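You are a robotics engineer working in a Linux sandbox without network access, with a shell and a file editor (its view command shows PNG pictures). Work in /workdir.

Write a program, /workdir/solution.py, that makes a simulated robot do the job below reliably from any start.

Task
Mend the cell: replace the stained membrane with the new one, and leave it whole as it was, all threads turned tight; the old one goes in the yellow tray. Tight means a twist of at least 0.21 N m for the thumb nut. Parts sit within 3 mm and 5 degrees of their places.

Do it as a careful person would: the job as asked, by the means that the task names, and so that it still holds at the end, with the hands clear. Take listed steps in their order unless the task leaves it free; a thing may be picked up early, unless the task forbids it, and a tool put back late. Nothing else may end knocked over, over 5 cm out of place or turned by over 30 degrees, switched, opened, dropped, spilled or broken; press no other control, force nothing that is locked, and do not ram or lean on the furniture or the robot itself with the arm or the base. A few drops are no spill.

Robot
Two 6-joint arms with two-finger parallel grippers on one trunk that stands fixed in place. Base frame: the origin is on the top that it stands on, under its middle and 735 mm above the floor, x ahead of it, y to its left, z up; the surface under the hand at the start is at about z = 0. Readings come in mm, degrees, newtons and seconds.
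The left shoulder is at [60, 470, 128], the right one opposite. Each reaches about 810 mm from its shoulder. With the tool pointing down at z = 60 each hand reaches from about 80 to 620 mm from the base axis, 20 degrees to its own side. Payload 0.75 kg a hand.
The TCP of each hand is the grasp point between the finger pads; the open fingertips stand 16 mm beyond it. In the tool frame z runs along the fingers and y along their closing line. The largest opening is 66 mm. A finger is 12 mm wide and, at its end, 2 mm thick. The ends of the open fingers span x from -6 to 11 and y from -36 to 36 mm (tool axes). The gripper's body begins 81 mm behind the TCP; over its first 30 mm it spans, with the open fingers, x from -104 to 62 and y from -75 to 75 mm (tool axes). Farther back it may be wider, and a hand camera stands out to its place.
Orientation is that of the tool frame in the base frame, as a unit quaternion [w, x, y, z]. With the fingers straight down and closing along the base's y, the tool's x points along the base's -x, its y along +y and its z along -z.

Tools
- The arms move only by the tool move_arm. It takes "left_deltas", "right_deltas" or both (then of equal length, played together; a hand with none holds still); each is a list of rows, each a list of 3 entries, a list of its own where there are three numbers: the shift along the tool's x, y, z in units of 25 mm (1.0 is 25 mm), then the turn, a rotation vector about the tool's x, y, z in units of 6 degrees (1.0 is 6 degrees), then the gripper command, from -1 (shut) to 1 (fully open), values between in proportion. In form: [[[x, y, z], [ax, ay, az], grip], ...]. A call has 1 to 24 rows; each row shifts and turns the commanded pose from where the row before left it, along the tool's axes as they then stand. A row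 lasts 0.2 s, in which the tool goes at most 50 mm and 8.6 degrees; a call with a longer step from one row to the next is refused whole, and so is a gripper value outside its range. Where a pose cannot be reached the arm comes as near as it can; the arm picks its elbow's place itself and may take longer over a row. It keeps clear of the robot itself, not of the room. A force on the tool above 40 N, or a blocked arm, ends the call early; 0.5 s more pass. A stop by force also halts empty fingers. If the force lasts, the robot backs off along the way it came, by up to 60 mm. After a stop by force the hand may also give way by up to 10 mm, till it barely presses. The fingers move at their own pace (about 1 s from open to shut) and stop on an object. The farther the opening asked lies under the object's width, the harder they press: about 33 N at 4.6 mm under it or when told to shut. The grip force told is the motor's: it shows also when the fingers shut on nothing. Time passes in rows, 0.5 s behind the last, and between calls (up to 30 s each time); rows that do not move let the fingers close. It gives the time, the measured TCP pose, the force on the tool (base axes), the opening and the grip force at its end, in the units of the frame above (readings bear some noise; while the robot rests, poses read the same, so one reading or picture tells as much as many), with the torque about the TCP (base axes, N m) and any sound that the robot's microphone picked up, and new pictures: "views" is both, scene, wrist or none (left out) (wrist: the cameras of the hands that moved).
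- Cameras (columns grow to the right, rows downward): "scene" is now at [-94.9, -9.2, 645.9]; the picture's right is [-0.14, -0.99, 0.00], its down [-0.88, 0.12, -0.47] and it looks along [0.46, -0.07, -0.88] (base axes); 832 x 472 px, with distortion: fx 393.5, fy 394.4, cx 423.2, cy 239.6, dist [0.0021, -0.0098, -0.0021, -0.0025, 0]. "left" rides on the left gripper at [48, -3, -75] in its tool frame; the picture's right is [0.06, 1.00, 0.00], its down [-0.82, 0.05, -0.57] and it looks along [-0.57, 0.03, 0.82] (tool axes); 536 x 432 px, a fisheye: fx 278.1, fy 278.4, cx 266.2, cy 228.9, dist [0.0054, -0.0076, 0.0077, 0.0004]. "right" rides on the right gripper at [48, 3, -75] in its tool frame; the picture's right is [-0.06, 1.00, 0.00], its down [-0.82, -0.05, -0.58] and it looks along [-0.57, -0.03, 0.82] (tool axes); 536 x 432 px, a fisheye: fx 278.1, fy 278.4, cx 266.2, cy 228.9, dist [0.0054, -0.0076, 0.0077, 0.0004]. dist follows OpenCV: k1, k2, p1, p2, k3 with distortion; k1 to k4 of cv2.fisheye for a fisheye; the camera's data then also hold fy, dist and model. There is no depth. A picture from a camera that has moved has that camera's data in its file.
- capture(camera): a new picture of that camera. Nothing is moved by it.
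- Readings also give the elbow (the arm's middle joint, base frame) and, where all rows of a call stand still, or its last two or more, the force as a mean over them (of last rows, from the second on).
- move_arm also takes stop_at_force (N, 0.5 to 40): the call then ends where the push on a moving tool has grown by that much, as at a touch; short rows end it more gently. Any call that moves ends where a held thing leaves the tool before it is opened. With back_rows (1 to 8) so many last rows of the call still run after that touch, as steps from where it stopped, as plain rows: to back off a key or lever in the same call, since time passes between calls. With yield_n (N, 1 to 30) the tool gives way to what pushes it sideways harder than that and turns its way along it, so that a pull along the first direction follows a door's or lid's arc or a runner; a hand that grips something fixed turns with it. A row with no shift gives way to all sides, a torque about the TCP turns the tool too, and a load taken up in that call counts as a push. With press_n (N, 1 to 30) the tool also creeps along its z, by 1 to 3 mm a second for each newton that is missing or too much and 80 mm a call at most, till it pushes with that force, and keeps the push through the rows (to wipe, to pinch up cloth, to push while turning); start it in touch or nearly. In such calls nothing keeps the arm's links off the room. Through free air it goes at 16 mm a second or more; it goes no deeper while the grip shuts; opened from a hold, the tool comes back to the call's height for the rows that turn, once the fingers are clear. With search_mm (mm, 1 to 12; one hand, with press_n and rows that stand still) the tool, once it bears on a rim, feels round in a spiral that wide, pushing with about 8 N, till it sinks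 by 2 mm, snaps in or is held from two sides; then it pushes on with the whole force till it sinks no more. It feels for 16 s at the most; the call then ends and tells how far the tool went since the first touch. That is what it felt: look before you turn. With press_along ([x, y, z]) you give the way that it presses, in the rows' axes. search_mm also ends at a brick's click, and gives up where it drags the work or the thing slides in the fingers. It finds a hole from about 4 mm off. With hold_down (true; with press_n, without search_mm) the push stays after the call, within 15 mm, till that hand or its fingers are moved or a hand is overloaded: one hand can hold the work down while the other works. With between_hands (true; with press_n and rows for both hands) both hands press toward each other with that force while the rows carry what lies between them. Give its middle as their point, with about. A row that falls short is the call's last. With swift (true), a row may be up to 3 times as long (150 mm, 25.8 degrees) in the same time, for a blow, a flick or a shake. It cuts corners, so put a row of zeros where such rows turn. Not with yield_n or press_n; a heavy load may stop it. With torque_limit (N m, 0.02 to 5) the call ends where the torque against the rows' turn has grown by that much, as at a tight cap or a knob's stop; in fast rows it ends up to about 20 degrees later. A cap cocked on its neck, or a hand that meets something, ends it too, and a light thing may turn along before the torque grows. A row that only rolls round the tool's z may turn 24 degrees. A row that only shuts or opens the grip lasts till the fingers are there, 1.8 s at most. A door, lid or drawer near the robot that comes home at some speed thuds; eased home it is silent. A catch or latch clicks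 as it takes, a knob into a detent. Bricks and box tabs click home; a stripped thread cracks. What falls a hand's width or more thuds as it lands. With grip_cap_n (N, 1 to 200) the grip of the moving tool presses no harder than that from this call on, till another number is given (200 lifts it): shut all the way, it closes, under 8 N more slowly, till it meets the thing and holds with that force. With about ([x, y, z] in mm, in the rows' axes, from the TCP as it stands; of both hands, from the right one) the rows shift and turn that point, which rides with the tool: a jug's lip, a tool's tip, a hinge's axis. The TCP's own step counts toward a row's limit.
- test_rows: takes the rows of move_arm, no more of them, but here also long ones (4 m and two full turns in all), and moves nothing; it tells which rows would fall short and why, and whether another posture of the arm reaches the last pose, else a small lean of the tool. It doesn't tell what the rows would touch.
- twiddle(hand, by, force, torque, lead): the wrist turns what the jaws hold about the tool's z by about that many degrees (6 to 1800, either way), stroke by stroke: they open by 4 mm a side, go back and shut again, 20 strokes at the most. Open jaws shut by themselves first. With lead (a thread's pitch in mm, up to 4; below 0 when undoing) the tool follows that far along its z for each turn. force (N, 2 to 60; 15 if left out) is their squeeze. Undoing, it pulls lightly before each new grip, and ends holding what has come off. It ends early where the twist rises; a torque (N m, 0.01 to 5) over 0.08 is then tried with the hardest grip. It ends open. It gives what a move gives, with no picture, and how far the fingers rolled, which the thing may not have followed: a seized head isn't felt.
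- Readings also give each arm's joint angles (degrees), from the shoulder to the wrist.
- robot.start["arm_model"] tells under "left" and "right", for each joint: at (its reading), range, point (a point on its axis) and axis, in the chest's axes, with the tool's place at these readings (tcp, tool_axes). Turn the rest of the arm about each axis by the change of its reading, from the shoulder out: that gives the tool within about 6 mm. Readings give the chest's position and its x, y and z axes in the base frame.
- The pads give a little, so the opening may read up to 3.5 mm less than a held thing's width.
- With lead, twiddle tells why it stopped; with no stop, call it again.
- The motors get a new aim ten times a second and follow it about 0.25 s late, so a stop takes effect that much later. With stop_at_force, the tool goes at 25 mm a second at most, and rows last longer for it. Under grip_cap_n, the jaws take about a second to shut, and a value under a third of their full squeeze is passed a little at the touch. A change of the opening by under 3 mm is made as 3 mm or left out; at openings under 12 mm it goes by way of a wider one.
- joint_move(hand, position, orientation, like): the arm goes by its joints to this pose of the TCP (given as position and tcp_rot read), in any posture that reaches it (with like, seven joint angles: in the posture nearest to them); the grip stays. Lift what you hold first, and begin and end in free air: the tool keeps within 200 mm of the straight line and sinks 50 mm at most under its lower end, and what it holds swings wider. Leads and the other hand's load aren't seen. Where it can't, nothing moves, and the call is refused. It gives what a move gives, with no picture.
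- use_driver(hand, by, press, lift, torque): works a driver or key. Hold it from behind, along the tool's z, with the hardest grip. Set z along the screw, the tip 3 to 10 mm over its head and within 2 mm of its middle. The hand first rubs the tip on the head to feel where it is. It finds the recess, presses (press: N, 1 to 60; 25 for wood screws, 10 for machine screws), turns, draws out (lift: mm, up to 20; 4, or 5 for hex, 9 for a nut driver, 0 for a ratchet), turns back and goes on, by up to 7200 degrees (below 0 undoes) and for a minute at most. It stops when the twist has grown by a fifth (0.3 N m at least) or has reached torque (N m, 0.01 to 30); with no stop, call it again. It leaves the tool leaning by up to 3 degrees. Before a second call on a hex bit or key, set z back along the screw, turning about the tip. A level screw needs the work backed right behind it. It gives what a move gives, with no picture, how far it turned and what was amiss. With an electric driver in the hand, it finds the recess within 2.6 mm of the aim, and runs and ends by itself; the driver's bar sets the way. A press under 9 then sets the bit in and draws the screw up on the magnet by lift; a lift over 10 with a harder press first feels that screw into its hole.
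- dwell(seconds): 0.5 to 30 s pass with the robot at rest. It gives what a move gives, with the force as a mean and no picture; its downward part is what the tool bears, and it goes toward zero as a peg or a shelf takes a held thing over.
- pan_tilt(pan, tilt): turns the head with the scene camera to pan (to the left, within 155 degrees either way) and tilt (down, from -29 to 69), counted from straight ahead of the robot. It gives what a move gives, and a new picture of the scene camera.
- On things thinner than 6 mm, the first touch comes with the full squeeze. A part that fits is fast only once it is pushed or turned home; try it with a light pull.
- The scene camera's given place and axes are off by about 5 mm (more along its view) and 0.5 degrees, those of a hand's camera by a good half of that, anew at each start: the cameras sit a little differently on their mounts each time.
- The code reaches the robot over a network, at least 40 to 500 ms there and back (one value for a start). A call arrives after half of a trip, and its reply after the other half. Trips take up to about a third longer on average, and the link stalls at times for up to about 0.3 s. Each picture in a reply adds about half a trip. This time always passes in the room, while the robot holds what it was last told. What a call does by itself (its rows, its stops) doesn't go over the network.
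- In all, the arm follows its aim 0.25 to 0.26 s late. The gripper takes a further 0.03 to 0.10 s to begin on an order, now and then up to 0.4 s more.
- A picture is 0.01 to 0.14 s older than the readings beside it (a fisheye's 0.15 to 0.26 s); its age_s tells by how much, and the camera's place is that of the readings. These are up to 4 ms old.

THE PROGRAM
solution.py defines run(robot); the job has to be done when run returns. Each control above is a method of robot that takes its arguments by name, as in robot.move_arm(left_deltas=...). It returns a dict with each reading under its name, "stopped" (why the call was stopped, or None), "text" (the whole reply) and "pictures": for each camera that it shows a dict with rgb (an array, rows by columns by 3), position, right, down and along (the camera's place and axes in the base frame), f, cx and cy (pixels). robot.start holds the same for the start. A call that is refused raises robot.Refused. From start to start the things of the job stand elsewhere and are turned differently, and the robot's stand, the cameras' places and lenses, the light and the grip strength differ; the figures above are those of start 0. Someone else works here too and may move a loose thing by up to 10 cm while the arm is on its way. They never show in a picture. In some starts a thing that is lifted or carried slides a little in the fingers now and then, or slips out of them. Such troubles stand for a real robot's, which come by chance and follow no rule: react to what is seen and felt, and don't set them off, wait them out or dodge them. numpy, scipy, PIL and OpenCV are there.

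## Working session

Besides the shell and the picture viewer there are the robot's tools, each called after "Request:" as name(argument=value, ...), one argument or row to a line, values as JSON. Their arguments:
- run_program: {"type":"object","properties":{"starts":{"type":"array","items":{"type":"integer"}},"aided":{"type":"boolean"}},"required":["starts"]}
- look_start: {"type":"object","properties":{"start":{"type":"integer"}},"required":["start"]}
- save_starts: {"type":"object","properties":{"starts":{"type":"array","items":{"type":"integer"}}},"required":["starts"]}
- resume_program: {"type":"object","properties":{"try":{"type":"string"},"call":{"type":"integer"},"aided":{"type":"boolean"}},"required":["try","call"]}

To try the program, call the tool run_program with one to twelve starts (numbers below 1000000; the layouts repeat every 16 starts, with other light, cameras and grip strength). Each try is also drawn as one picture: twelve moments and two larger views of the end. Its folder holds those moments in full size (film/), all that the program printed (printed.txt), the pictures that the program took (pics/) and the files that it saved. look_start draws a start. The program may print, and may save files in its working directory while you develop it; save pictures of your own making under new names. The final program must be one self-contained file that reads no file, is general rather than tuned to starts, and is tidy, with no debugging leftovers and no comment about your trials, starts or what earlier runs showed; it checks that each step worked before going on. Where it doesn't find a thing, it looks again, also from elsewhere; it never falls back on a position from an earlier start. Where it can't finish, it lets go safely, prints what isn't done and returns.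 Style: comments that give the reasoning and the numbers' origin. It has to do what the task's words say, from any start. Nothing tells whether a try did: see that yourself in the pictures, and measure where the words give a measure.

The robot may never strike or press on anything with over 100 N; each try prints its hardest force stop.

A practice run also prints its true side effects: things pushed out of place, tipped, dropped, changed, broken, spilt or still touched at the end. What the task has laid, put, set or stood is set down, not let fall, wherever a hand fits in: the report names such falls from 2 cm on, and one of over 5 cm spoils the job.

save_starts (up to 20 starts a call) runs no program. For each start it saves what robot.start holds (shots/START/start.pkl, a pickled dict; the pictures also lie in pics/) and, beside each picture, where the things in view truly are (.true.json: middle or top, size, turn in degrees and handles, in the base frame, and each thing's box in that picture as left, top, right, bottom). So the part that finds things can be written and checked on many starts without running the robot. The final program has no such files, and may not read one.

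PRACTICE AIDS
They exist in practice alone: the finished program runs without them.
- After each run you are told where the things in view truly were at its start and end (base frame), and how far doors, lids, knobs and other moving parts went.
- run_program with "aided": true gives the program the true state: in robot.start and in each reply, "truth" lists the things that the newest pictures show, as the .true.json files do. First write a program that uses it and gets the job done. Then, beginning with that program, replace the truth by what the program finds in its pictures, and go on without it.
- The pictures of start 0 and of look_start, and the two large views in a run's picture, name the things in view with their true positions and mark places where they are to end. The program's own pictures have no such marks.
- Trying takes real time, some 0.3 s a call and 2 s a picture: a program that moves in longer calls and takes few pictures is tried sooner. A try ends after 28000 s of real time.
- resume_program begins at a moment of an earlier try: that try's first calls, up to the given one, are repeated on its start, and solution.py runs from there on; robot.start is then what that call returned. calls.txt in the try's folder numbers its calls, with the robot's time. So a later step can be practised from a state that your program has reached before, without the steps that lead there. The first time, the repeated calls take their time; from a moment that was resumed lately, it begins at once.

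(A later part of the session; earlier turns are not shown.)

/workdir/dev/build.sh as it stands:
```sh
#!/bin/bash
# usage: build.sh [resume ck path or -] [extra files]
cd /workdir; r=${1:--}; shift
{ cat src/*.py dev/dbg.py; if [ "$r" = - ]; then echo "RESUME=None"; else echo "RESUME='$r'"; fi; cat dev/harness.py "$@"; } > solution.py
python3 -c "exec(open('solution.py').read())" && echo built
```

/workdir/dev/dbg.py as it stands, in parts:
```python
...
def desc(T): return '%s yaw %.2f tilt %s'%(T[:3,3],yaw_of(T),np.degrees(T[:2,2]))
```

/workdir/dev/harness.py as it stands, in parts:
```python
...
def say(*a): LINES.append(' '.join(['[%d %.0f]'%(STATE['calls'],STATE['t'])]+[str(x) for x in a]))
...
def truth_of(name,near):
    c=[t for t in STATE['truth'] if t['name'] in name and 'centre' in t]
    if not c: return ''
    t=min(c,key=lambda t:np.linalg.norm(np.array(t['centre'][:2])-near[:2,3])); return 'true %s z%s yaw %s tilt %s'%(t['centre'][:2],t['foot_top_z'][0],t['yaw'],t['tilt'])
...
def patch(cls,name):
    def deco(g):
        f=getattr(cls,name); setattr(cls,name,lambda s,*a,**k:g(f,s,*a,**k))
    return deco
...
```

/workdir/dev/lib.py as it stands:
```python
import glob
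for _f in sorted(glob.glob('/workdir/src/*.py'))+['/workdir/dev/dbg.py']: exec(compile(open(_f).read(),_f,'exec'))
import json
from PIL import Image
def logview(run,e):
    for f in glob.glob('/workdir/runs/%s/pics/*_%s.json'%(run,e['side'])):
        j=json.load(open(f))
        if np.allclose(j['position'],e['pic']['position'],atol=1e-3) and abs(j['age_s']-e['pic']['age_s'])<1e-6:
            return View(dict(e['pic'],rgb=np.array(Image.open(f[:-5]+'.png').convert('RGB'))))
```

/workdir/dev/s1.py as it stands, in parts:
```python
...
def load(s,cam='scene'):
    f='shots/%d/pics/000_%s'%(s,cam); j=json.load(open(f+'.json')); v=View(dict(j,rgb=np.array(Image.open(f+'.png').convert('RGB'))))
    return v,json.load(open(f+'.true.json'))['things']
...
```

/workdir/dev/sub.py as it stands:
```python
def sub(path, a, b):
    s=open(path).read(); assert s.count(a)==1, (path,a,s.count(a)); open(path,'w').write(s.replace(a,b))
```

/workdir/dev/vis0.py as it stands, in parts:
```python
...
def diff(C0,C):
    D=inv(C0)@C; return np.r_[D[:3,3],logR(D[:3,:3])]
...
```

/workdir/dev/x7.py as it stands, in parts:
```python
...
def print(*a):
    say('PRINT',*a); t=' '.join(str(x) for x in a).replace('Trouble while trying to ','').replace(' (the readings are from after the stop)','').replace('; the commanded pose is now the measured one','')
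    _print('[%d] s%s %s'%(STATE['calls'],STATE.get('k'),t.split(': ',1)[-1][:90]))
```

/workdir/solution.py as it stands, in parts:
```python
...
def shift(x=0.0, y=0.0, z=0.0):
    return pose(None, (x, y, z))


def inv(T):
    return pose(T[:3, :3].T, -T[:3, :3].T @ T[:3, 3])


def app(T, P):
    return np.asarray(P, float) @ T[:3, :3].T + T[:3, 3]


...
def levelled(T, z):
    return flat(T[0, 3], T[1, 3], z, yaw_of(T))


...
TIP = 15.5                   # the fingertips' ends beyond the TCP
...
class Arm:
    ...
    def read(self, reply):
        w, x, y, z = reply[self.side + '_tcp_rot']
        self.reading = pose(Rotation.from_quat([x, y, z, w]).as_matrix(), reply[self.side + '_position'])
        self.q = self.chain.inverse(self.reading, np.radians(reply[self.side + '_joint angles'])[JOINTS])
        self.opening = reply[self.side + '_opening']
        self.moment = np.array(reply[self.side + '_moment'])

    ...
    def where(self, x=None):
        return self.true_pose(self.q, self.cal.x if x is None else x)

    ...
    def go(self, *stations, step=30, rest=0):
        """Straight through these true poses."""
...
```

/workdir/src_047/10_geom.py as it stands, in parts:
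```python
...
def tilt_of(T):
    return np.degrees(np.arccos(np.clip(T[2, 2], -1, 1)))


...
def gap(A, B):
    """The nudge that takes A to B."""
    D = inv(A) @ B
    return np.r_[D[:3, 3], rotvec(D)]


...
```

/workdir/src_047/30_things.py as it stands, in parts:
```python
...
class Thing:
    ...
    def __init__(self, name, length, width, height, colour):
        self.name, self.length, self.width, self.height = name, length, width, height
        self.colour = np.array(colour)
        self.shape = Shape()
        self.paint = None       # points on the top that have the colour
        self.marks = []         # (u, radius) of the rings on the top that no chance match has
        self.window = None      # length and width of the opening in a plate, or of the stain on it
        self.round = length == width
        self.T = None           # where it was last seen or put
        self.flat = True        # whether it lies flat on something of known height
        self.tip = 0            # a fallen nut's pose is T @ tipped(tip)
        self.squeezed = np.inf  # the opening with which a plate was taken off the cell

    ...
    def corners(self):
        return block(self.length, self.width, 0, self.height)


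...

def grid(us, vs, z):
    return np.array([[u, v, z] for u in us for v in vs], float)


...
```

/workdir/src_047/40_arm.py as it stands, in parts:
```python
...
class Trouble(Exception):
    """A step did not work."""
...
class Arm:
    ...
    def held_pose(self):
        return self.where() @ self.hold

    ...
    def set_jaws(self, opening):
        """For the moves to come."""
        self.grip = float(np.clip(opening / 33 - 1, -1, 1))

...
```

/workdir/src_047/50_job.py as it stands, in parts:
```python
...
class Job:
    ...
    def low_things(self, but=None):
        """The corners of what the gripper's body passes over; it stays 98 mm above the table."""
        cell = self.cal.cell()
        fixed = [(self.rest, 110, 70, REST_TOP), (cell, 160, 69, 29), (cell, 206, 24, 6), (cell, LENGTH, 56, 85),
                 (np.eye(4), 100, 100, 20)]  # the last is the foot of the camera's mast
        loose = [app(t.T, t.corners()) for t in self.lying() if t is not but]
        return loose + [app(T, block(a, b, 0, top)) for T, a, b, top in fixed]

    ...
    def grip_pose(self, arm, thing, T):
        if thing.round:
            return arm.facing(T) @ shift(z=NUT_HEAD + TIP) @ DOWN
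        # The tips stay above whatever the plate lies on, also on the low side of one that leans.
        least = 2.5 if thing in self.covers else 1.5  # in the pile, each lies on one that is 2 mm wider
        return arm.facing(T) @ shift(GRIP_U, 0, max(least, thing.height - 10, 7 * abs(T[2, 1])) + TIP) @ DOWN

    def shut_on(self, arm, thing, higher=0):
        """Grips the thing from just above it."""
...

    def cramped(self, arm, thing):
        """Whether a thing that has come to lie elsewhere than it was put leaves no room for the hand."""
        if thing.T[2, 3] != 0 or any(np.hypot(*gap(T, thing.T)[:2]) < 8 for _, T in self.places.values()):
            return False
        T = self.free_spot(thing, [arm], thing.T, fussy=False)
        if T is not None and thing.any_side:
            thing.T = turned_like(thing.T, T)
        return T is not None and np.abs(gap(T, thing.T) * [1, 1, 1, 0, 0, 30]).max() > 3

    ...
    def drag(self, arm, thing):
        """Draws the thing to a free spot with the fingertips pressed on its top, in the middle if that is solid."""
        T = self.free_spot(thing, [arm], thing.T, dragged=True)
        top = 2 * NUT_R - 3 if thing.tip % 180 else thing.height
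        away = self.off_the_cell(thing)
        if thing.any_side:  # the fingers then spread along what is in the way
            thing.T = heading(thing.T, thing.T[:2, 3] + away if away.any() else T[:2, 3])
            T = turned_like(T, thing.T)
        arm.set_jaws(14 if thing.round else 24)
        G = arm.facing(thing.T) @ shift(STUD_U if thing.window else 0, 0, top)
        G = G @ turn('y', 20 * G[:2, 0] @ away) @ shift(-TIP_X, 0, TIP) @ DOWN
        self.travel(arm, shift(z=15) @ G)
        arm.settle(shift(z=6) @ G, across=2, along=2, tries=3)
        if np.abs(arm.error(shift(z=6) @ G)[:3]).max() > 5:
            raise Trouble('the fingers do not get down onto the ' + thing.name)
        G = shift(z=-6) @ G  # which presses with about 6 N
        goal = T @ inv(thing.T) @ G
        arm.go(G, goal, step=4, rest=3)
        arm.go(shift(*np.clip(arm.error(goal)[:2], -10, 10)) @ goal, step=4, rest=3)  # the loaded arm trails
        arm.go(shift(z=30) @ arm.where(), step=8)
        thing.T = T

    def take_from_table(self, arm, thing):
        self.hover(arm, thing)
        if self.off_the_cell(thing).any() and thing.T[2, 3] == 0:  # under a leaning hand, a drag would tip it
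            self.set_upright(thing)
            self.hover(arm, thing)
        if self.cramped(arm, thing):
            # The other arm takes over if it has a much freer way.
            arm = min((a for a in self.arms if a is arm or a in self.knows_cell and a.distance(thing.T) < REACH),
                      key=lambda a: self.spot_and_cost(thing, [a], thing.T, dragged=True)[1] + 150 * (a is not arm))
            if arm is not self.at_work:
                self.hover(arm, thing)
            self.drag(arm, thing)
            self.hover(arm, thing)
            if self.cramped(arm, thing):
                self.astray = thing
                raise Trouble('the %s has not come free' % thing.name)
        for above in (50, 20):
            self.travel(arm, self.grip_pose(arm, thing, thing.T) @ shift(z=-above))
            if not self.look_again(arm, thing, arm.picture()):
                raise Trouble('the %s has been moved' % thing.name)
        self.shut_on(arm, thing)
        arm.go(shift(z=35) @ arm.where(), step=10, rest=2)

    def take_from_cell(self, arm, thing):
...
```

View /workdir/dev/m2013.png

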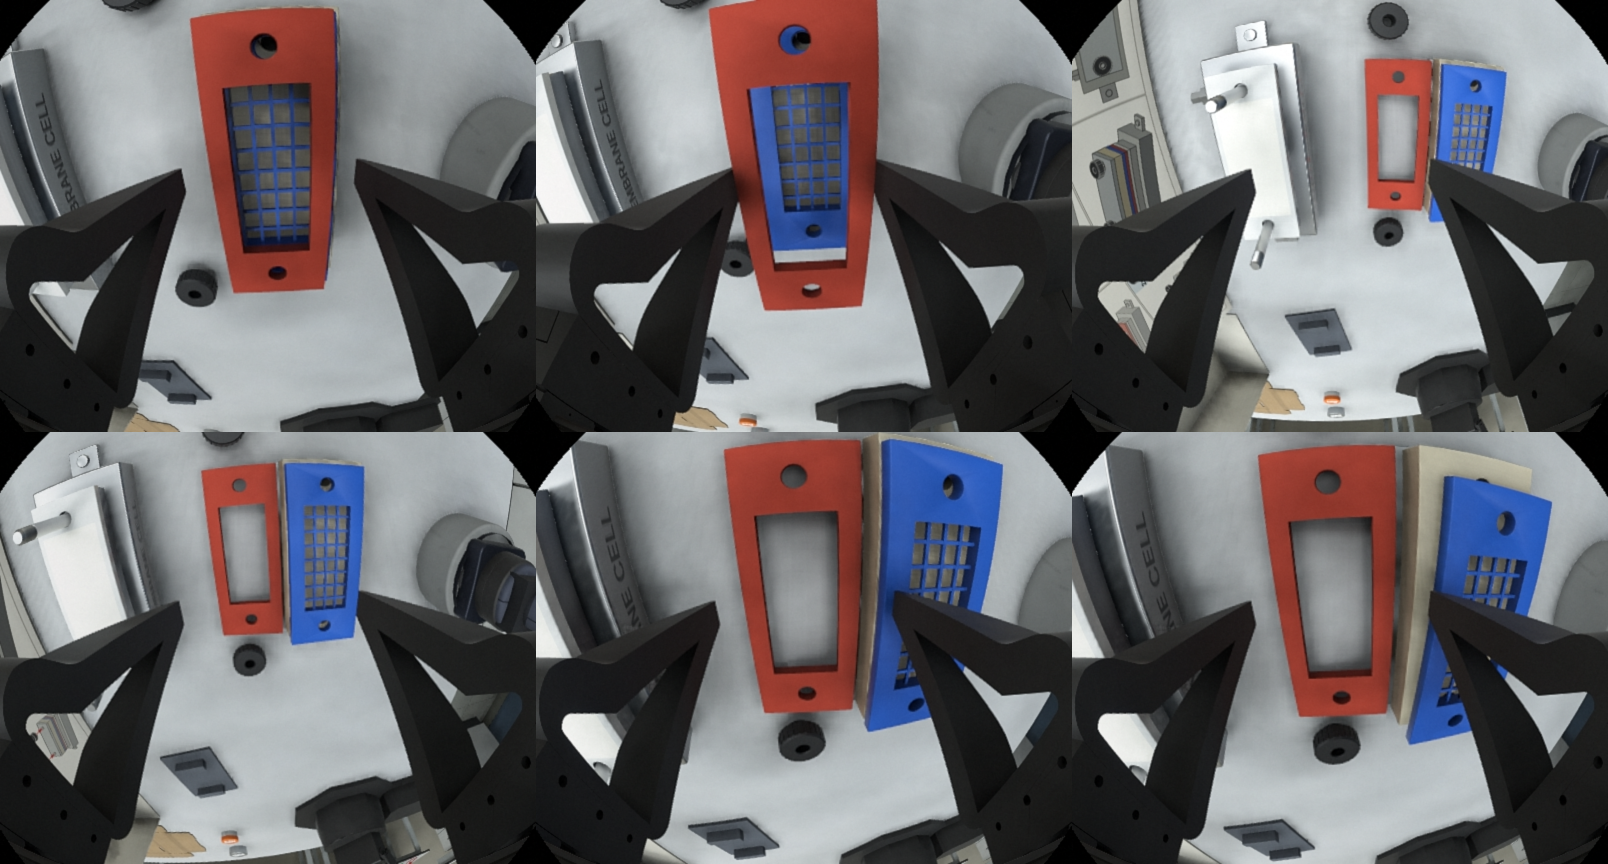

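```bash
cd /workdir; cat dev/harness.py; cat dev/dbg.py; cat dev/ck.py; for f in dev/x8.py dev/x9.py dev/x10.py; do echo "## $f"; cat $f; done; cat dev/sub.py
```

```text
# ======== development harness (not part of the final program)
import os, traceback, time as _time
LOG=[]; STATE=dict(calls=0,t=0.,truth={},n=0)
class Proxy:
    def __init__(s,robot): s.r=robot; s.start=robot.start; s.Refused=robot.Refused
    def __getattr__(s,name):
        f=getattr(s.r,name)
        def call(**k):
            STATE['calls']+=1
            r=f(**k); STATE['t']=r.get('time_s',STATE['t'])
            if r.get('truth'): STATE['truth']=r['truth']
            if r.get('pictures'): STATE['pic']=list(r['pictures'].values())[0]
            if r.get('stopped'): say('STOPPED',r['stopped'])
            for l in r.get('text','').split('\n'):
                if 'sound' in l.lower() or 'heard' in l.lower() or 'short' in l.lower(): say('TEXT',l[:200])
            return r
        return call
LINES=[]; _print=print
def say(*a): LINES.append(' '.join(['[%d %.0f]'%(STATE['calls'],STATE['t'])]+[str(x) for x in a]))
def print(*a): say('PRINT',*a); _print('[%d %.0f]'%(STATE['calls'],STATE['t']),*a)
def d6(d): return '%s %s'%(np.round(d[:3],1),np.round(np.degrees(d[3:]),1))
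def truth_of(name,near):
    c=[t for t in STATE['truth'] if t['name'] in name and 'centre' in t]
    if not c: return ''
    t=min(c,key=lambda t:np.linalg.norm(np.array(t['centre'][:2])-near[:2,3])); return 'true %s z%s yaw %s tilt %s'%(t['centre'][:2],t['foot_top_z'][0],t['yaw'],t['tilt'])
_fit=fit
def fit(view,shape,C0,cov,start=None):
    f=_fit(view,shape,C0,cov,start); STATE['fit']=(f,C0,cov,shape,view); return f
def keep(tag,arm,ok,**k):
    f,C0,cov,shape,view=STATE['fit']
    LOG.append(dict(tag=tag,call=STATE['calls'],ok=ok,side=arm.side,pic={a:b for a,b in STATE['pic'].items() if a!='rgb'},C=f.C,C0=C0,cov=cov,quality=f.quality,P=shape.visible(f.C)[0].astype(np.float32),
        q=arm.q,where=arm.where(),camera=arm.camera(),mount=arm.mount,opening=arm.opening,hold=arm.hold,truth=[t for t in STATE['truth'] if any(w in t['name'] for w in('membrane','nut','frame','feed','block','clamp','tray'))],**k))
def patch(cls,name):
    def deco(g):
        f=getattr(cls,name); setattr(cls,name,lambda s,*a,**k:g(f,s,*a,**k))
    return deco
@patch(Arm,'read')
def _(f,s,reply):
    f(s,reply); s.reply=reply; s.force=np.array(reply[s.side+'_ft_force'])
@patch(Arm,'look')
def _(f,s,view,shape,T,*a,**k):
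    r=f(s,view,shape,T,*a,**k); ft,C0,cov,_,_=STATE['fit']; d=gap(C0,ft.C)
    say('  look','cell' if callable(T) else 'thing','OK' if r is not None else 'FAIL','q %.2f n %d chi %.0f'%(ft.quality,ft.count,d@np.linalg.solve(cov,d)),d6(d),'' if r is None else r[:3,3].round(1))
    keep('cell' if callable(T) else 'thing',s,r is not None); return r
@patch(Arm,'settle')
def _(f,s,T,*a,**k):
    c=STATE['calls']; r=f(s,T,*a,**k); say('  settle',r,STATE['calls']-c,'err',d6(s.error(T)),'trim',d6(s.trim)); return r
@patch(Arm,'find_mount')
def _(f,s):
    r=f(s); say('  mount',r,'%.2f'%STATE['fit'][0].quality,s.mount[:3,3].round(1)); return r
@patch(Arm,'jaws')
def _(f,s,o):
    r=f(s,o); say('  jaws',o,'->',s.opening,s.reply[s.side+'_finger_force'],'at',s.where()[:3,3].round(1),'F',s.force,'Mz',s.moment[2]); return r
@patch(Arm,'roll')
def _(f,s,d,*a,**k):
    r=f(s,d,*a,**k); say('  roll %.0f -> %.1f'%(d,s.roll_at()),'at',s.where()[:3,3].round(1),'F',s.force,'Mz',s.moment[2],'open',s.opening); return r
@patch(Job,'measure')
def _(f,s,arm,*a,**k):
    H=arm.hold; ok=False
    try: r=f(s,arm,*a,**k); ok=True; return r
    finally:
        ft=STATE['fit'][0]; say('  measure',arm.held.name,'OK' if ok else 'FAIL','q %.2f m %.2f'%(ft.quality,arm.held.match(STATE['fit'][4],ft.C)),d6(gap(H,arm.hold)),'at',arm.held_pose()[:3,3].round(1),truth_of(arm.held.name,arm.held_pose())); keep('held',arm,ok,name=arm.held.name)
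_spot=spot
def spot(view,camera,thing,*a,**k):
    r=_spot(view,camera,thing,*a,**k); far=[x[0] for x in r if np.linalg.norm(x[1][:2,3]-r[0][1][:2,3])>25]
    say('  spot',thing.name,'%.2f (%.2f)'%(r[0][0],max(far,default=0)),r[0][1][:3,3].round(1),'yaw %.1f z %g'%(yaw_of(r[0][1]),r[0][2]),truth_of(thing.name,r[0][1])); return r
@patch(Job,'lower')
def _(f,s,arm,T):
    c=STATE['calls']
    try: return f(s,arm,T)
    finally: say('  lower',STATE['calls']-c,d6(gap(T,arm.held_pose())),'F',arm.force)
@patch(Arm,'play')
def _(f,s,poses,**k):
    r=f(s,poses,**k)
    if STATE.get('verbose') is not None and s.held is not None: say('    play',len(poses),'held',d6(gap(STATE['verbose'],s.where()@s.hold)),'F',s.force,'M',s.moment)
    return r
@patch(Job,'shake_down')
def _(f,s,arm,cell,z,n):
    STATE['verbose']=cell
    try: r=f(s,arm,cell,z,n); say('  shake',z,None if r is None else gap(cell,r)[:2]); return r
    finally: STATE['verbose']=None
@patch(Job,'room')
def _(f,s,*a):
    r=f(s,*a); say('  room',a[0],r[:2,3],round(yaw_of(r))); return r
def checkpoint(job,k):
    r=job.robot; job.robot=None; rep=[a.reply for a in job.arms]
    for a in job.arms: a.robot=None; a.reply=None
    def plain(o,seen):
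        if isinstance(o,(Thing,Arm,_Job,Calibration,Chain,Shape,Table)):
            if id(o) not in seen: seen[id(o)]=None; seen[id(o)]=(type(o).__name__,{n:plain(v,seen) for n,v in o.__dict__.items() if n!='troubles'})
            return ('REF',id(o))
        if isinstance(o,(list,tuple)): return type(o)(plain(v,seen) for v in o)
        if isinstance(o,dict): return {n:plain(v,seen) for n,v in o.items()}
        return o
    seen={}; root=plain(job,seen)
    pickle.dump((root,seen,k,STATE['calls']),open('ck_%s.pkl'%k,'wb'))
    job.robot=r
    for a,x in zip(job.arms,rep): a.robot=r; a.reply=x
def restore(path,robot):
    root,seen,k,calls=pickle.load(open(path,'rb')); objs={i:object.__new__(globals()[v[0]]) for i,v in seen.items()}
    def build(o):
        if isinstance(o,tuple) and len(o)==2 and isinstance(o[0],str) and o[0]=='REF': return objs[o[1]]
        if isinstance(o,(list,tuple)): return type(o)(build(v) for v in o)
        if isinstance(o,dict): return {n:build(v) for n,v in o.items()}
        return o
    for i,v in seen.items(): objs[i].__dict__.update(build(v[1]))
    job=build(root); job.robot=robot; job.troubles=(Trouble,robot.Refused)
    for a in job.arms: a.robot=robot
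    STATE['calls']=calls; return job,k
@patch(Job,'recover')
def _(f,s):
    say('RECOVER after',STATE.get('last_tb','')); return f(s)
_run,_Job=run,Job
def run(robot):
    global Job
    robot=Proxy(robot)
    try:
        resume=RESUME and robot.start.get('time_s',1)>0
        if resume:
            job,first=restore('/workdir/runs/'+RESUME,robot)
            if 'refresh' in globals(): refresh(job)
            if 'experiment' in globals(): return experiment(job)
        else:
            job,first=_Job(robot),0; job.troubles=(Trouble,robot.Refused)
            if 'experiment' in globals(): return experiment(job)
        def wrap_step(k,what,step):
            def g():
                if STATE.get('k')!=k:
                    if k>first or not resume: checkpoint(job,k)
                    say('STEP',k,what)
                STATE['k']=k; step()
            return g
        steps=[(w,wrap_step(k,w,st)) for k,(w,st) in enumerate(job.steps()) if first<=k<globals().get('LAST',99)]
        class Shim:
            def __init__(s,r): pass
            def steps(s): return steps
            def __getattr__(s,n): return getattr(job,n)
        Job=Shim
        try: _run(robot)
        finally: Job=_Job
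    except Exception: say('EXC',traceback.format_exc()[-1500:]); _print('EXC',traceback.format_exc()[-400:])
    finally:
        pickle.dump(LOG,open('log.pkl','wb')); open('log.txt','w').write('\n'.join(LINES)+'\n')
@patch(_Job,'lay')
def _(f,s,thing,T):
    f(s,thing,T); say('  lay',thing.name,T[:3,3].round(1),'yaw %.0f tilt %.0f'%(yaw_of(T),tilt_of(T)),'flat',thing.flat,thing.T[2,3].round(1),truth_of(thing.name,T))
@patch(Arm,'rise')
def _(f,s,mm):
    r=f(s,mm); say('  rise %.1f -> %.1f'%(mm,r)); return r
import pickle
np.set_printoptions(precision=2, suppress=True, linewidth=200)
def draw(view,C,shape,sc=2,img=None,col=(0,255,0)):
    im=cv2.resize(view.rgb,None,fx=sc,fy=sc,interpolation=cv2.INTER_CUBIC) if img is None else img
    P,D=shape.visible(C); U=view.px(app(C,P)); ok=view.clear(U)[0]
    for u,o in zip(U,ok): cv2.circle(im,tuple(int(round(((x+.5)*sc-.5)*16)) for x in u),14,col if o else (255,0,0),-1,cv2.LINE_AA,4)
    return im
def save(name,ims,cols=2):
    h=max(i.shape[0] for i in ims); w=max(i.shape[1] for i in ims)
    W=np.zeros((h*((len(ims)+cols-1)//cols),w*cols,3),np.uint8)
    for k,i in enumerate(ims): W[h*(k//cols):h*(k//cols)+i.shape[0],w*(k%cols):w*(k%cols)+i.shape[1]]=i
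    cv2.imwrite(name,W[...,::-1])
def desc(T): return '%s yaw %.2f tilt %s'%(T[:3,3],yaw_of(T),np.degrees(T[:2,2]))
exec(open('dev/t21.py').read().split("if __name__")[0])
def restore(path):
    root,seen,k,calls=pickle.load(open('/workdir/runs/'+path,'rb')); objs={i:object.__new__(globals()[v[0]]) for i,v in seen.items()}
    def build(o):
        if isinstance(o,tuple) and len(o)==2 and isinstance(o[0],str) and o[0]=='REF': return objs[o[1]]
        if isinstance(o,(list,tuple)): return type(o)(build(v) for v in o)
        if isinstance(o,dict): return {n:build(v) for n,v in o.items()}
        return o
    for i,v in seen.items(): objs[i].__dict__.update(build(v[1]))
    return build(root)
def picview(f):
    j=json.load(open(f[:-4]+'.json')); return View(dict(j,rgb=np.array(Image.open(f).convert('RGB'))))
def showtable(view,camera,t,places=()):
    img,seen=view.plan(camera,0,Table.X,Table.Y); img=img.copy()
    img[t.taken>0]=img[t.taken>0]*0.6+np.array([0,0,255])*.4
    img[t.tall>0]=img[t.tall>0]*0.5+np.array([255,0,0])*.5
    for th,T in places:
        m=np.zeros(t.taken.shape,np.uint8); t.paint(m,app(T,th.corners())); img[m>0]=img[m>0]*.4+np.array([0,255,0])*.6
    return np.ascontiguousarray(img[::-1,::-1]).astype(np.uint8)
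## dev/x8.py
# one let-go at a chosen place, with the command offset of the try that is resumed
MOST=0
ONCE=dict(done=False)
@patch(Arm,'play')
def _(f,s,poses,**k):
    if s.held is not None and not ONCE['done'] and len(poses)>2:
        P=np.array([(T@s.hold)[:3,3] for T in poses])
        if np.linalg.norm(P[-1]-P[0])>60:
            ONCE['done']=True
            for r in range(len(poses)):
                if r>=len(poses)-1 or np.linalg.norm(poses[r+1][:3,3]-poses[r][:3,3])<1: break
            r=r-BACK
            rowsl=[]
            for i,T in enumerate(poses[:r+2]+[poses[:r+2][-1]]):
                g=gap(s.command,T); s.command=T
                if i>=r: s.set_jaws(min(66,s.held.width+12))
                rowsl.append([list(g[:3]/25),list(np.degrees(g[3:])/6),s.grip])
            s.read(s.robot.move_arm(**{s.side+'_deltas':rowsl}))
            raise Trouble('LET GO of %s at %s'%(s.held.name,s.held_pose()[:3,3].round()))
    return f(s,poses,**k)
## dev/x9.py
# resume straight after a let-go: the job's state is that of the step's beginning
MOST=0; LAST=14
def refresh(job):
    st=job.robot.start
    for a in job.arms:
        a.read(st)
    a=job.arms[1]; a.command=a.reading; job.at_work=a; a.grip=0.2
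    n=job.nuts[0]; n.T=flat(280,-50,100,-90); job.astray=n
    job.recover()
## dev/x10.py
MOST=0; LAST=4
def refresh(job):
    st=job.robot.start
    for a in job.arms: a.read(st)
    a=job.arms[1]; a.command=a.reading@a.sag(); job.at_work=a; a.grip=1
    p=job.covers[-1]; job.stack.remove(p); p.T=flat(200,-16,60,-90); job.astray=p
    job.recover()
def sub(path, a, b):
    s=open(path).read(); assert s.count(a)==1, (path,a,s.count(a)); open(path,'w').write(s.replace(a,b))
```

```bash
cd /workdir; ls runs/045_start1032 | head -40; cat runs/045_start1032/printed.txt | cut -c1-220 | head -60; ls runs | grep -E '^04[0-6]' | tr '\n' ' '; du -sh runs; df -h . | tail -1
```

```text
calls.txt
ck_0.pkl
ck_1.pkl
ck_10.pkl
ck_11.pkl
ck_12.pkl
ck_13.pkl
ck_14.pkl
ck_15.pkl
ck_16.pkl
ck_17.pkl
ck_18.pkl
ck_2.pkl
ck_3.pkl
ck_4.pkl
ck_5.pkl
ck_6.pkl
ck_7.pkl
ck_8.pkl
ck_9.pkl
film
film.png
log.pkl
log.txt
pics
printed.txt
solution.py
[161] s3 LET GO of clamp plate at [307.  34.  93.].
[242] s6 LET GO of seal frame at [307.  35.  94.].
[402] s10 LET GO of feed spacer at [308. 218.  53.].
[663] s18 The cell is mended.
040_start1012 041_start1005 041_start1012 041_start1013 041_start1014 041_start1015 041_start1016 041_start1017 041_start1018 041_start1019 041_start1020 041_start1022 041_start1023 042_start1018 043_start1018 044_start1018 045_start1012 045_start1014 045_start1020 045_start1024 045_start1026 045_start1027 045_start1029 045_start1031 045_start1032 045_start1033 045_start1037 046_start1037 5.5G	runs
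/dev/vda        252G  7.6G   74G  10% /
```

```bash
cd /workdir; diff <(cat src_047/*.py dev/dbg.py) runs/045_start1032/solution.py | grep -n '^>' | cut -c1-240 | tail -75; cat dev/short.py; grep -l "LET GO" dev/*.py; cat dev/t21.py | head -40; cat dev/mont.py
```

```text
132:> def run(robot):
133:>     global Job
134:>     robot=Proxy(robot)
135:>     try:
136:>         resume=RESUME and robot.start.get('time_s',1)>0
137:>         if resume:
138:>             job,first=restore('/workdir/runs/'+RESUME,robot)
139:>             if 'refresh' in globals(): refresh(job)
140:>             if 'experiment' in globals(): return experiment(job)
141:>         else:
142:>             job,first=_Job(robot),0; job.troubles=(Trouble,robot.Refused)
143:>             if 'experiment' in globals(): return experiment(job)
144:>         def wrap_step(k,what,step):
145:>             def g():
146:>                 if STATE.get('k')!=k:
147:>                     if k>first or not resume: checkpoint(job,k)
148:>                     say('STEP',k,what)
149:>                 STATE['k']=k; step()
150:>             return g
151:>         steps=[(w,wrap_step(k,w,st)) for k,(w,st) in enumerate(job.steps()) if first<=k<globals().get('LAST',99)]
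152:>         class Shim:
153:>             def __init__(s,r): pass
154:>             def steps(s): return steps
155:>             def __getattr__(s,n): return getattr(job,n)
156:>         Job=Shim
157:>         try: _run(robot)
158:>         finally: Job=_Job
159:>     except Exception: say('EXC',traceback.format_exc()[-1500:]); _print('EXC',traceback.format_exc()[-400:])
160:>     finally:
161:>         pickle.dump(LOG,open('log.pkl','wb')); open('log.txt','w').write('\n'.join(LINES)+'\n')
162:> @patch(_Job,'lay')
163:> def _(f,s,thing,T):
164:>     f(s,thing,T); say('  lay',thing.name,T[:3,3].round(1),'yaw %.0f tilt %.0f'%(yaw_of(T),tilt_of(T)),'flat',thing.flat,thing.T[2,3].round(1),truth_of(thing.name,T))
165:> @patch(Arm,'rise')
166:> def _(f,s,mm):
167:>     r=f(s,mm); say('  rise %.1f -> %.1f'%(mm,r)); return r
168:> # recovery practice: the fingers let the load go at random moments of a carry
169:> DROPS=dict(rng=None,n=0,step=None)
170:> @patch(Arm,'play')
171:> def _(f,s,poses,**k):
172:>     if DROPS['rng'] is None: DROPS['rng']=np.random.default_rng(int(abs(s.robot.start['left_position'][0]*10+s.robot.start['right_position'][1]*1000))+int(np.asarray(s.robot.start['pictures']['scene']['rgb'])[::40,::40].sum() if 'scen
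173:>     rng=DROPS['rng']
174:>     if s.held is not None and DROPS['n']<globals().get('MOST',3) and DROPS['step']!=STATE.get('k') and len(poses)>2:
175:>         P=np.array([s.command[:3,3]]+[T[:3,3] for T in poses]); d=np.linalg.norm(np.diff(P,axis=0),axis=1)
176:>         rows=np.nonzero(d>5)[0]
177:>         if d.sum()>25 and np.linalg.norm(P[-1]-P[0])>25 and len(rows) and rng.random()<globals().get('RATE',0.011)*len(rows):
178:>             r=int(rng.choice(rows)); DROPS['n']+=1; DROPS['step']=STATE.get('k')
179:>             r=min(r,21)
180:>             rowsl=[]
181:>             for i,T in enumerate(poses[:r+2]+[poses[:r+2][-1]]):
182:>                 g=gap(s.command,T); s.command=T
183:>                 if i>=r: s.set_jaws(min(66,s.held.width+12))
184:>                 rowsl.append([list(g[:3]/25),list(np.degrees(g[3:])/6),s.grip])
185:>             rep=s.robot.move_arm(**{s.side+'_deltas':rowsl}); s.read(rep)
186:>             if rep['stopped']: s.command=s.reading
187:>             raise Trouble('LET GO of %s at %s'%(s.held.name,s.held_pose()[:3,3].round()))
188:>     return f(s,poses,**k)
189:> _hil=how_it_lies
190:> def how_it_lies(*a):
191:>     r=_hil(*a); say('    lies %.1f'%r[0],desc(r[1]),r[2],truth_of('thumb nut',r[1])); return r
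192:> @patch(_Job,'turn_over')
193:> def _(f,s,arm,thing,S):
194:>     say('  turn_over',thing.tip,desc(thing.T),'to',S[:2,3]); f(s,arm,thing,S)
195:> @patch(_Job,'drag')
196:> def _(f,s,arm,thing):
197:>     a=thing.T[:2,3].round()
198:>     try: f(s,arm,thing)
199:>     finally: print('drag',arm.side,thing.name,thing.tip,a,'->',thing.T[:2,3].round())
200:> @patch(_Job,'shut_on')
201:> def _(f,s,arm,thing,higher=0):
202:>     if higher: print('regrip',thing.name,higher)
203:>     f(s,arm,thing,higher)
204:> def print(*a):
205:>     say('PRINT',*a); t=' '.join(str(x) for x in a).replace('Trouble while trying to ','').replace(' (the readings are from after the stop)','').replace('; the commanded pose is now the measured one','')
206:>     _print('[%d] s%s %s'%(STATE['calls'],STATE.get('k'),t.split(': ',1)[-1][:90]))
LAST=4; RATE=0.05
dev/x7.py
dev/x8.py
exec(open('dev/lib.py').read())
import time
def blind(v,e):
    rows, cols = np.indices((v.h, v.w)); v.blind = np.hypot(cols - v.c[0], rows - v.c[1]) > 285
    for side in (-1, 1):
        a, b, c, d, f = finger_points(e['opening'], side)
        v.blind |= v.cover(app(inv(e['camera']), [a, c, c + 2 * (d - c), [14, side * 120, -20], [-20, side * 120, -70], b + 2.2 * (f - b), b]))
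    return v
if __name__=='__main__':
  for run in('010_start16','011_start16','011_start17','011_start25'):
    L=pickle.load(open('runs/%s/log.pkl'%run,'rb'))
    for e in [e for e in L if e.get('name')=='thumb nut']:
        v=blind(logview(run,e),e); n=nut(''); C=e['C']
        for k in range(3): C=fit(v,n.shape,C,np.diag(np.r_[1.5,.7,3,np.radians([1,1.5,.7])]**2)).C
        T=e['where']@e['camera']@C; t=min([t for t in e['truth'] if t['name']=='thumb nut'],key=lambda t:np.linalg.norm(t['centre'][:2]-T[:2,3]))
        print(run,e['hold'][:3,3],(e['camera']@C)[:3,3],'z %.1f'%T[2,3],t['foot_top_z'],t['centre'][2]-8.5,t['tilt'])
import sys
from PIL import Image, ImageDraw
out=sys.argv[1]; cols=int(sys.argv[2]); sc=float(sys.argv[3]); fs=sys.argv[4:]
ims=[Image.open(f).convert('RGB') for f in fs]
w=int(max(i.width for i in ims)*sc); h=int(max(i.height for i in ims)*sc)
W=Image.new('RGB',(w*cols,h*((len(ims)+cols-1)//cols)))
for k,(i,f) in enumerate(zip(ims,fs)):
    i=i.resize((int(i.width*sc),int(i.height*sc)),Image.LANCZOS)
    ImageDraw.Draw(i).text((4,4),f.split('/')[-1],fill=(255,0,255))
    W.paste(i,(w*(k%cols),h*(k//cols)))
W.save(out)
```

```bash
cd /workdir; grep -h "left the tool" runs/*/printed.txt | sed 's/.*trying to //' | cut -c1-110 | sort | uniq -c | sort -rn | head -40; grep -l "left the tool" runs/*/printed.txt | wc -l; ls runs | wc -l; for d in $(grep -l "left the tool" runs/0[234]*/printed.txt); do echo $d $(grep -c "left the tool" $d) $(tail -1 $d | cut -c1-60); done
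```

```text
      2 <run_path>.Trouble: stopped in row 1 (left hand): the held thing left the tool; the commanded pose is now the 
      1 take off the seal frame: stopped in row 8 (left hand): the held thing left the tool; the commanded pose is now
      1 take off the seal frame: stopped in row 7 (right hand): the held thing left the tool; the commanded pose is no
      1 take off the feed spacer: stopped in row 6 (left hand): the held thing left the tool; the commanded pose is no
      1 take off the cover block: stopped in row 8 (left hand): the held thing left the tool; the commanded pose is no
      1 take off the clamp plate: stopped in row 9 (left hand): the held thing left the tool; the commanded pose is no
      1 take off the clamp plate: stopped in row 12 (left hand): the held thing left the tool; the commanded pose is n
      1 screw on the first thumb nut: stopped in row 9 (left hand): the held thing left the tool; the commanded pose i
      1 screw on the first thumb nut: stopped in row 8 (left hand): the held thing left the tool; the commanded pose i
      1 put on the seal frame: stopped in row 6 (right hand): the held thing left the tool; the commanded pose is now 
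      1 put on the cover block: stopped in row 7 (left hand): the held thing left the tool; the commanded pose is now 
      1 put on the cover block: stopped in row 6 (right hand): the held thing left the tool; the commanded pose is now
      1 put on the cover block: stopped in row 6 (left hand): the held thing left the tool; the commanded pose is now 
      1 lay the stained membrane in the tray: stopped in row 9 (right hand): the held thing left the tool; the command
      1 [99 159] STOPPED stopped in row 1 (left hand): the held thing left the tool; the commanded pose is now the mea
      1 [463] s11 stopped in row 8 (right hand): the held thing left the tool.
      1 [452] s12 stopped in row 4 (left hand): the held thing left the tool.
      1 [436] s10 stopped in row 6 (left hand): the held thing left the tool.
      1 [429] s11 stopped in row 2 (right hand): the held thing left the tool.
      1 [410] s11 stopped in row 5 (right hand): the held thing left the tool.
      1 [291] s7 stopped in row 5 (right hand): the held thing left the tool.
      1 [247] s6 stopped in row 8 (right hand): the held thing left the tool.
      1 [238] s6 stopped in row 4 (left hand): the held thing left the tool.
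      1 [198 364] STOPPED stopped in row 8 (right hand): the held thing left the tool; the commanded pose is now the m
      1 [148] s3 stopped in row 6 (right hand): the held thing left the tool.
      1 [105 182] STOPPED stopped in row 1 (left hand): the held thing left the tool; the commanded pose is now the me
      1 <run_path>.Trouble: stopped in row 8 (right hand): the held thing left the tool; the commanded pose is now the
22
166
runs/029_start33/printed.txt 1 [639 1433] The cell is mended.
runs/029_start35/printed.txt 1 [652 1471] The cell is mended.
runs/035_start115/printed.txt 1 [624 1467] The cell is mended.
runs/041_start1013/printed.txt 2 [694] s18 The cell is mended.
runs/041_start1019/printed.txt 1 [704] s18 The cell is mended.
runs/045_start1026/printed.txt 3 [697] s18 The cell is mended.
runs/045_start1027/printed.txt 1 [660] s18 The cell is mended.
runs/045_start1031/printed.txt 1 [678] s18 The cell is mended.
runs/045_start1033/printed.txt 1 [653] s18 The cell is mended.
runs/047_start2010/printed.txt 1 The cell is mended.
runs/048_start2013/printed.txt 1 Not done: put on the seal frame; put on the feed spacer; put
runs/048_start2014/printed.txt 1 The cell is mended.
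runs/048_start2030/printed.txt 1 The cell is mended.
```

```bash
cd /workdir; cat > dev/p50.py <<'E'
exec(open('dev/sub.py').read())
J='src/50_job.py'
sub(J,'''    def cramped(self, arm, thing):
        """Whether a thing that has come to lie elsewhere than it was put leaves no room for the hand."""
        if thing.T[2, 3] != 0''','''    def fingers_blocked(self, arm, thing):
        """Whether an open finger, 2 mm thick at its end and more by a third of the way up, would meet something."""
        P = np.array([[x, side * (thing.width / 2 + 7 + back * (2 + up / 3)), TIP - up]
                      for x in (-6, 11) for side in (-1, 1) for back in (0, 1) for up in range(0, 60, 4)])
        P = app(self.grip_pose(arm, thing, thing.T), P)
        return any(inside(corners, P).any() for corners in self.low_things(thing))

    def cramped(self, arm, thing):
        """Whether a thing that has come to lie elsewhere than it was put leaves no room for the hand."""
        if not thing.flat:  # a plate that leans on something can be drawn off that if its foot is on the table
            return app(thing.T, thing.corners())[:, 2].min() < 5 and (thing.missed or self.fingers_blocked(arm, thing))
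        if thing.T[2, 3] != 0''')
sub(J,'''        goal = T @ inv(thing.T) @ G
        arm.go(G, goal, step=4, rest=3)
''','''        way = [thing.T, T]
        if not thing.flat:  # first downhill, and the hand follows it down to the table
            downhill = thing.T[:2, 2] / (np.hypot(*thing.T[:2, 2]) + 1e-9)
            way.insert(1, shift(*15 * downhill) @ levelled(thing.T, 0))
        *stations, goal = (S @ inv(thing.T) @ G for S in way)
        arm.go(*stations, goal, step=4, rest=3)
''')
sub(J,'''        arm.go(shift(z=30) @ arm.where(), step=8)
        thing.T = T
''','''        arm.go(shift(z=30) @ arm.where(), step=8)
        thing.T, thing.flat, thing.missed = T, True, False
''')
sub(J,'''        self.shut_on(arm, thing)
        arm.go(shift(z=35) @ arm.where(), step=10, rest=2)
''','''        thing.missed = True
        self.shut_on(arm, thing)
        thing.missed = False
        arm.go(shift(z=35) @ arm.where(), step=10, rest=2)
''')
T='src/30_things.py'
sub(T,'''        self.squeezed = np.inf  #''','''        self.missed = False     # whether the last try to take it where it lies has failed
        self.squeezed = np.inf  #''')
sub(T,'''def grid(us, vs, z):''','''def inside(corners, P):
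    """Which of the points lie in the block with these corners."""
    along = (P - corners[0]) @ np.linalg.inv(corners[[1, 3, 4]] - corners[0])
    return ((along > 0) & (along < 1)).all(1)


def grid(us, vs, z):''')
E
python3 dev/p50.py; python3 dev/lint.py; cat dev/x7.py | head -5 | cut -c1-400; python3 -c "
import json;print(json.load(open('runs/048_start2013/pics/000_scene.json')))"; tail -18 runs/045_start1032/solution.py > /tmp/tail18; head -3 /tmp/tail18; diff <(tail -39 runs/045_start1032/solution.py) dev/x7.py | head
```

```text
undefined set()
unused defs set() unused attrs set() unused names {'PER_ARM', 'MOST_TRIM'}
unknown attrs set()
long lines []
# recovery practice: the fingers let the load go at random moments of a carry
DROPS=dict(rng=None,n=0,step=None)
@patch(Arm,'play')
def _(f,s,poses,**k):
    if DROPS['rng'] is None: DROPS['rng']=np.random.default_rng(int(abs(s.robot.start['left_position'][0]*10+s.robot.start['right_position'][1]*1000))+int(np.asarray(s.robot.start['pictures']['scene']['rgb'])[::40,::40].sum() if 'scene' in s.robot.start.get('pictures',{}) else 0))
{'position': [-80.3, -14.2, 663.9], 'right': [-0.1743, -0.9847, 0.0], 'down': [-0.7343, 0.13, -0.6662], 'along': [0.656, -0.1161, -0.7457], 'f': 362.4, 'cx': 423.2, 'cy': 239.6, 'fy': 363.2, 'dist': [0.0021, -0.0098, -0.0021, -0.0025, 0], 'model': 'radial', 'age_s': 0.094}
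_hil=how_it_lies
def how_it_lies(*a):
    r=_hil(*a); say('    lies %.1f'%r[0],desc(r[1]),r[2],truth_of('thumb nut',r[1])); return r
```

```bash
cd /workdir; cat > dev/x11.py <<'E'
# recovery practice: the fingers let a plate go at a random moment of a level carry
DROPS=dict(rng=None,n=0,step=None)
@patch(Arm,'play')
def _(f,s,poses,**k):
    if DROPS['rng'] is None:
        DROPS['rng']=np.random.default_rng(globals().get('SEED',0)+int(np.asarray(s.robot.start['pictures']['scene']['rgb'])[::40,::40].sum() if 'scene' in s.robot.start.get('pictures',{}) else 0))
        if 'scene' in s.robot.start.get('pictures',{}) and abs(s.robot.start['pictures']['scene']['f']-362.4)<0.06: DROPS['n']=99
    rng=DROPS['rng']
    if s.held is not None and not s.held.round and DROPS['n']<globals().get('MOST',4) and DROPS['step']!=STATE.get('k') and len(poses)>2:
        P=np.array([s.command[:3,3]]+[T[:3,3] for T in poses]); d=np.linalg.norm(np.diff(P[:,:2],axis=0),axis=1)
        rows=np.nonzero(d>12)[0]
        if len(rows)>2 and rng.random()<globals().get('RATE',0.4):
            r=int(rng.choice(rows[1:])); DROPS['n']+=1; DROPS['step']=STATE.get('k')
            r=min(r,21)
            rowsl=[]
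            for i,T in enumerate(poses[:r+2]+[poses[:r+2][-1]]):
                g=gap(s.command,T); s.command=T
                if i>=r: s.set_jaws(min(66,s.held.width+12))
                rowsl.append([list(g[:3]/25),list(np.degrees(g[3:])/6),s.grip])
            rep=s.robot.move_arm(**{s.side+'_deltas':rowsl}); s.read(rep)
            if rep['stopped']: s.command=s.reading
            raise Trouble('LET GO %s %s'%(s.held.name,s.held_pose()[:2,3].round()))
    return f(s,poses,**k)
_hil=how_it_lies
def how_it_lies(*a):
    r=_hil(*a); say('    lies %.1f'%r[0],desc(r[1]),r[2],truth_of('thumb nut',r[1])); return r
@patch(_Job,'turn_over')
def _(f,s,arm,thing,S):
    say('  turn_over',thing.tip,desc(thing.T),'to',S[:2,3]); f(s,arm,thing,S)
@patch(_Job,'drag')
def _(f,s,arm,thing,*a,**k):
    p=thing.T[:3,3].round(); t=tilt_of(thing.T)
    try: f(s,arm,thing,*a,**k)
    finally: print('drag',arm.side[0],p,'tilt %.0f'%t,'->',thing.T[:2,3].round())
@patch(_Job,'shut_on')
def _(f,s,arm,thing,higher=0):
    if higher: print('regrip',thing.name,higher)
    if not thing.flat: print('leaning grip',thing.T[:3,3].round(),'tilt %.0f'%tilt_of(thing.T))
    f(s,arm,thing,higher)
def print(*a):
    say('PRINT',*a); t=' '.join(str(x) for x in a).replace('Trouble while trying to ','').replace(' (the readings are from after the stop)','').replace('; the commanded pose is now the measured one','')
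    _print('[%d] s%s %s'%(STATE['calls'],STATE.get('k'),t.split(': ',1)[-1][:70]))
E
bash dev/build.sh - dev/x11.py
```

```text
built
```

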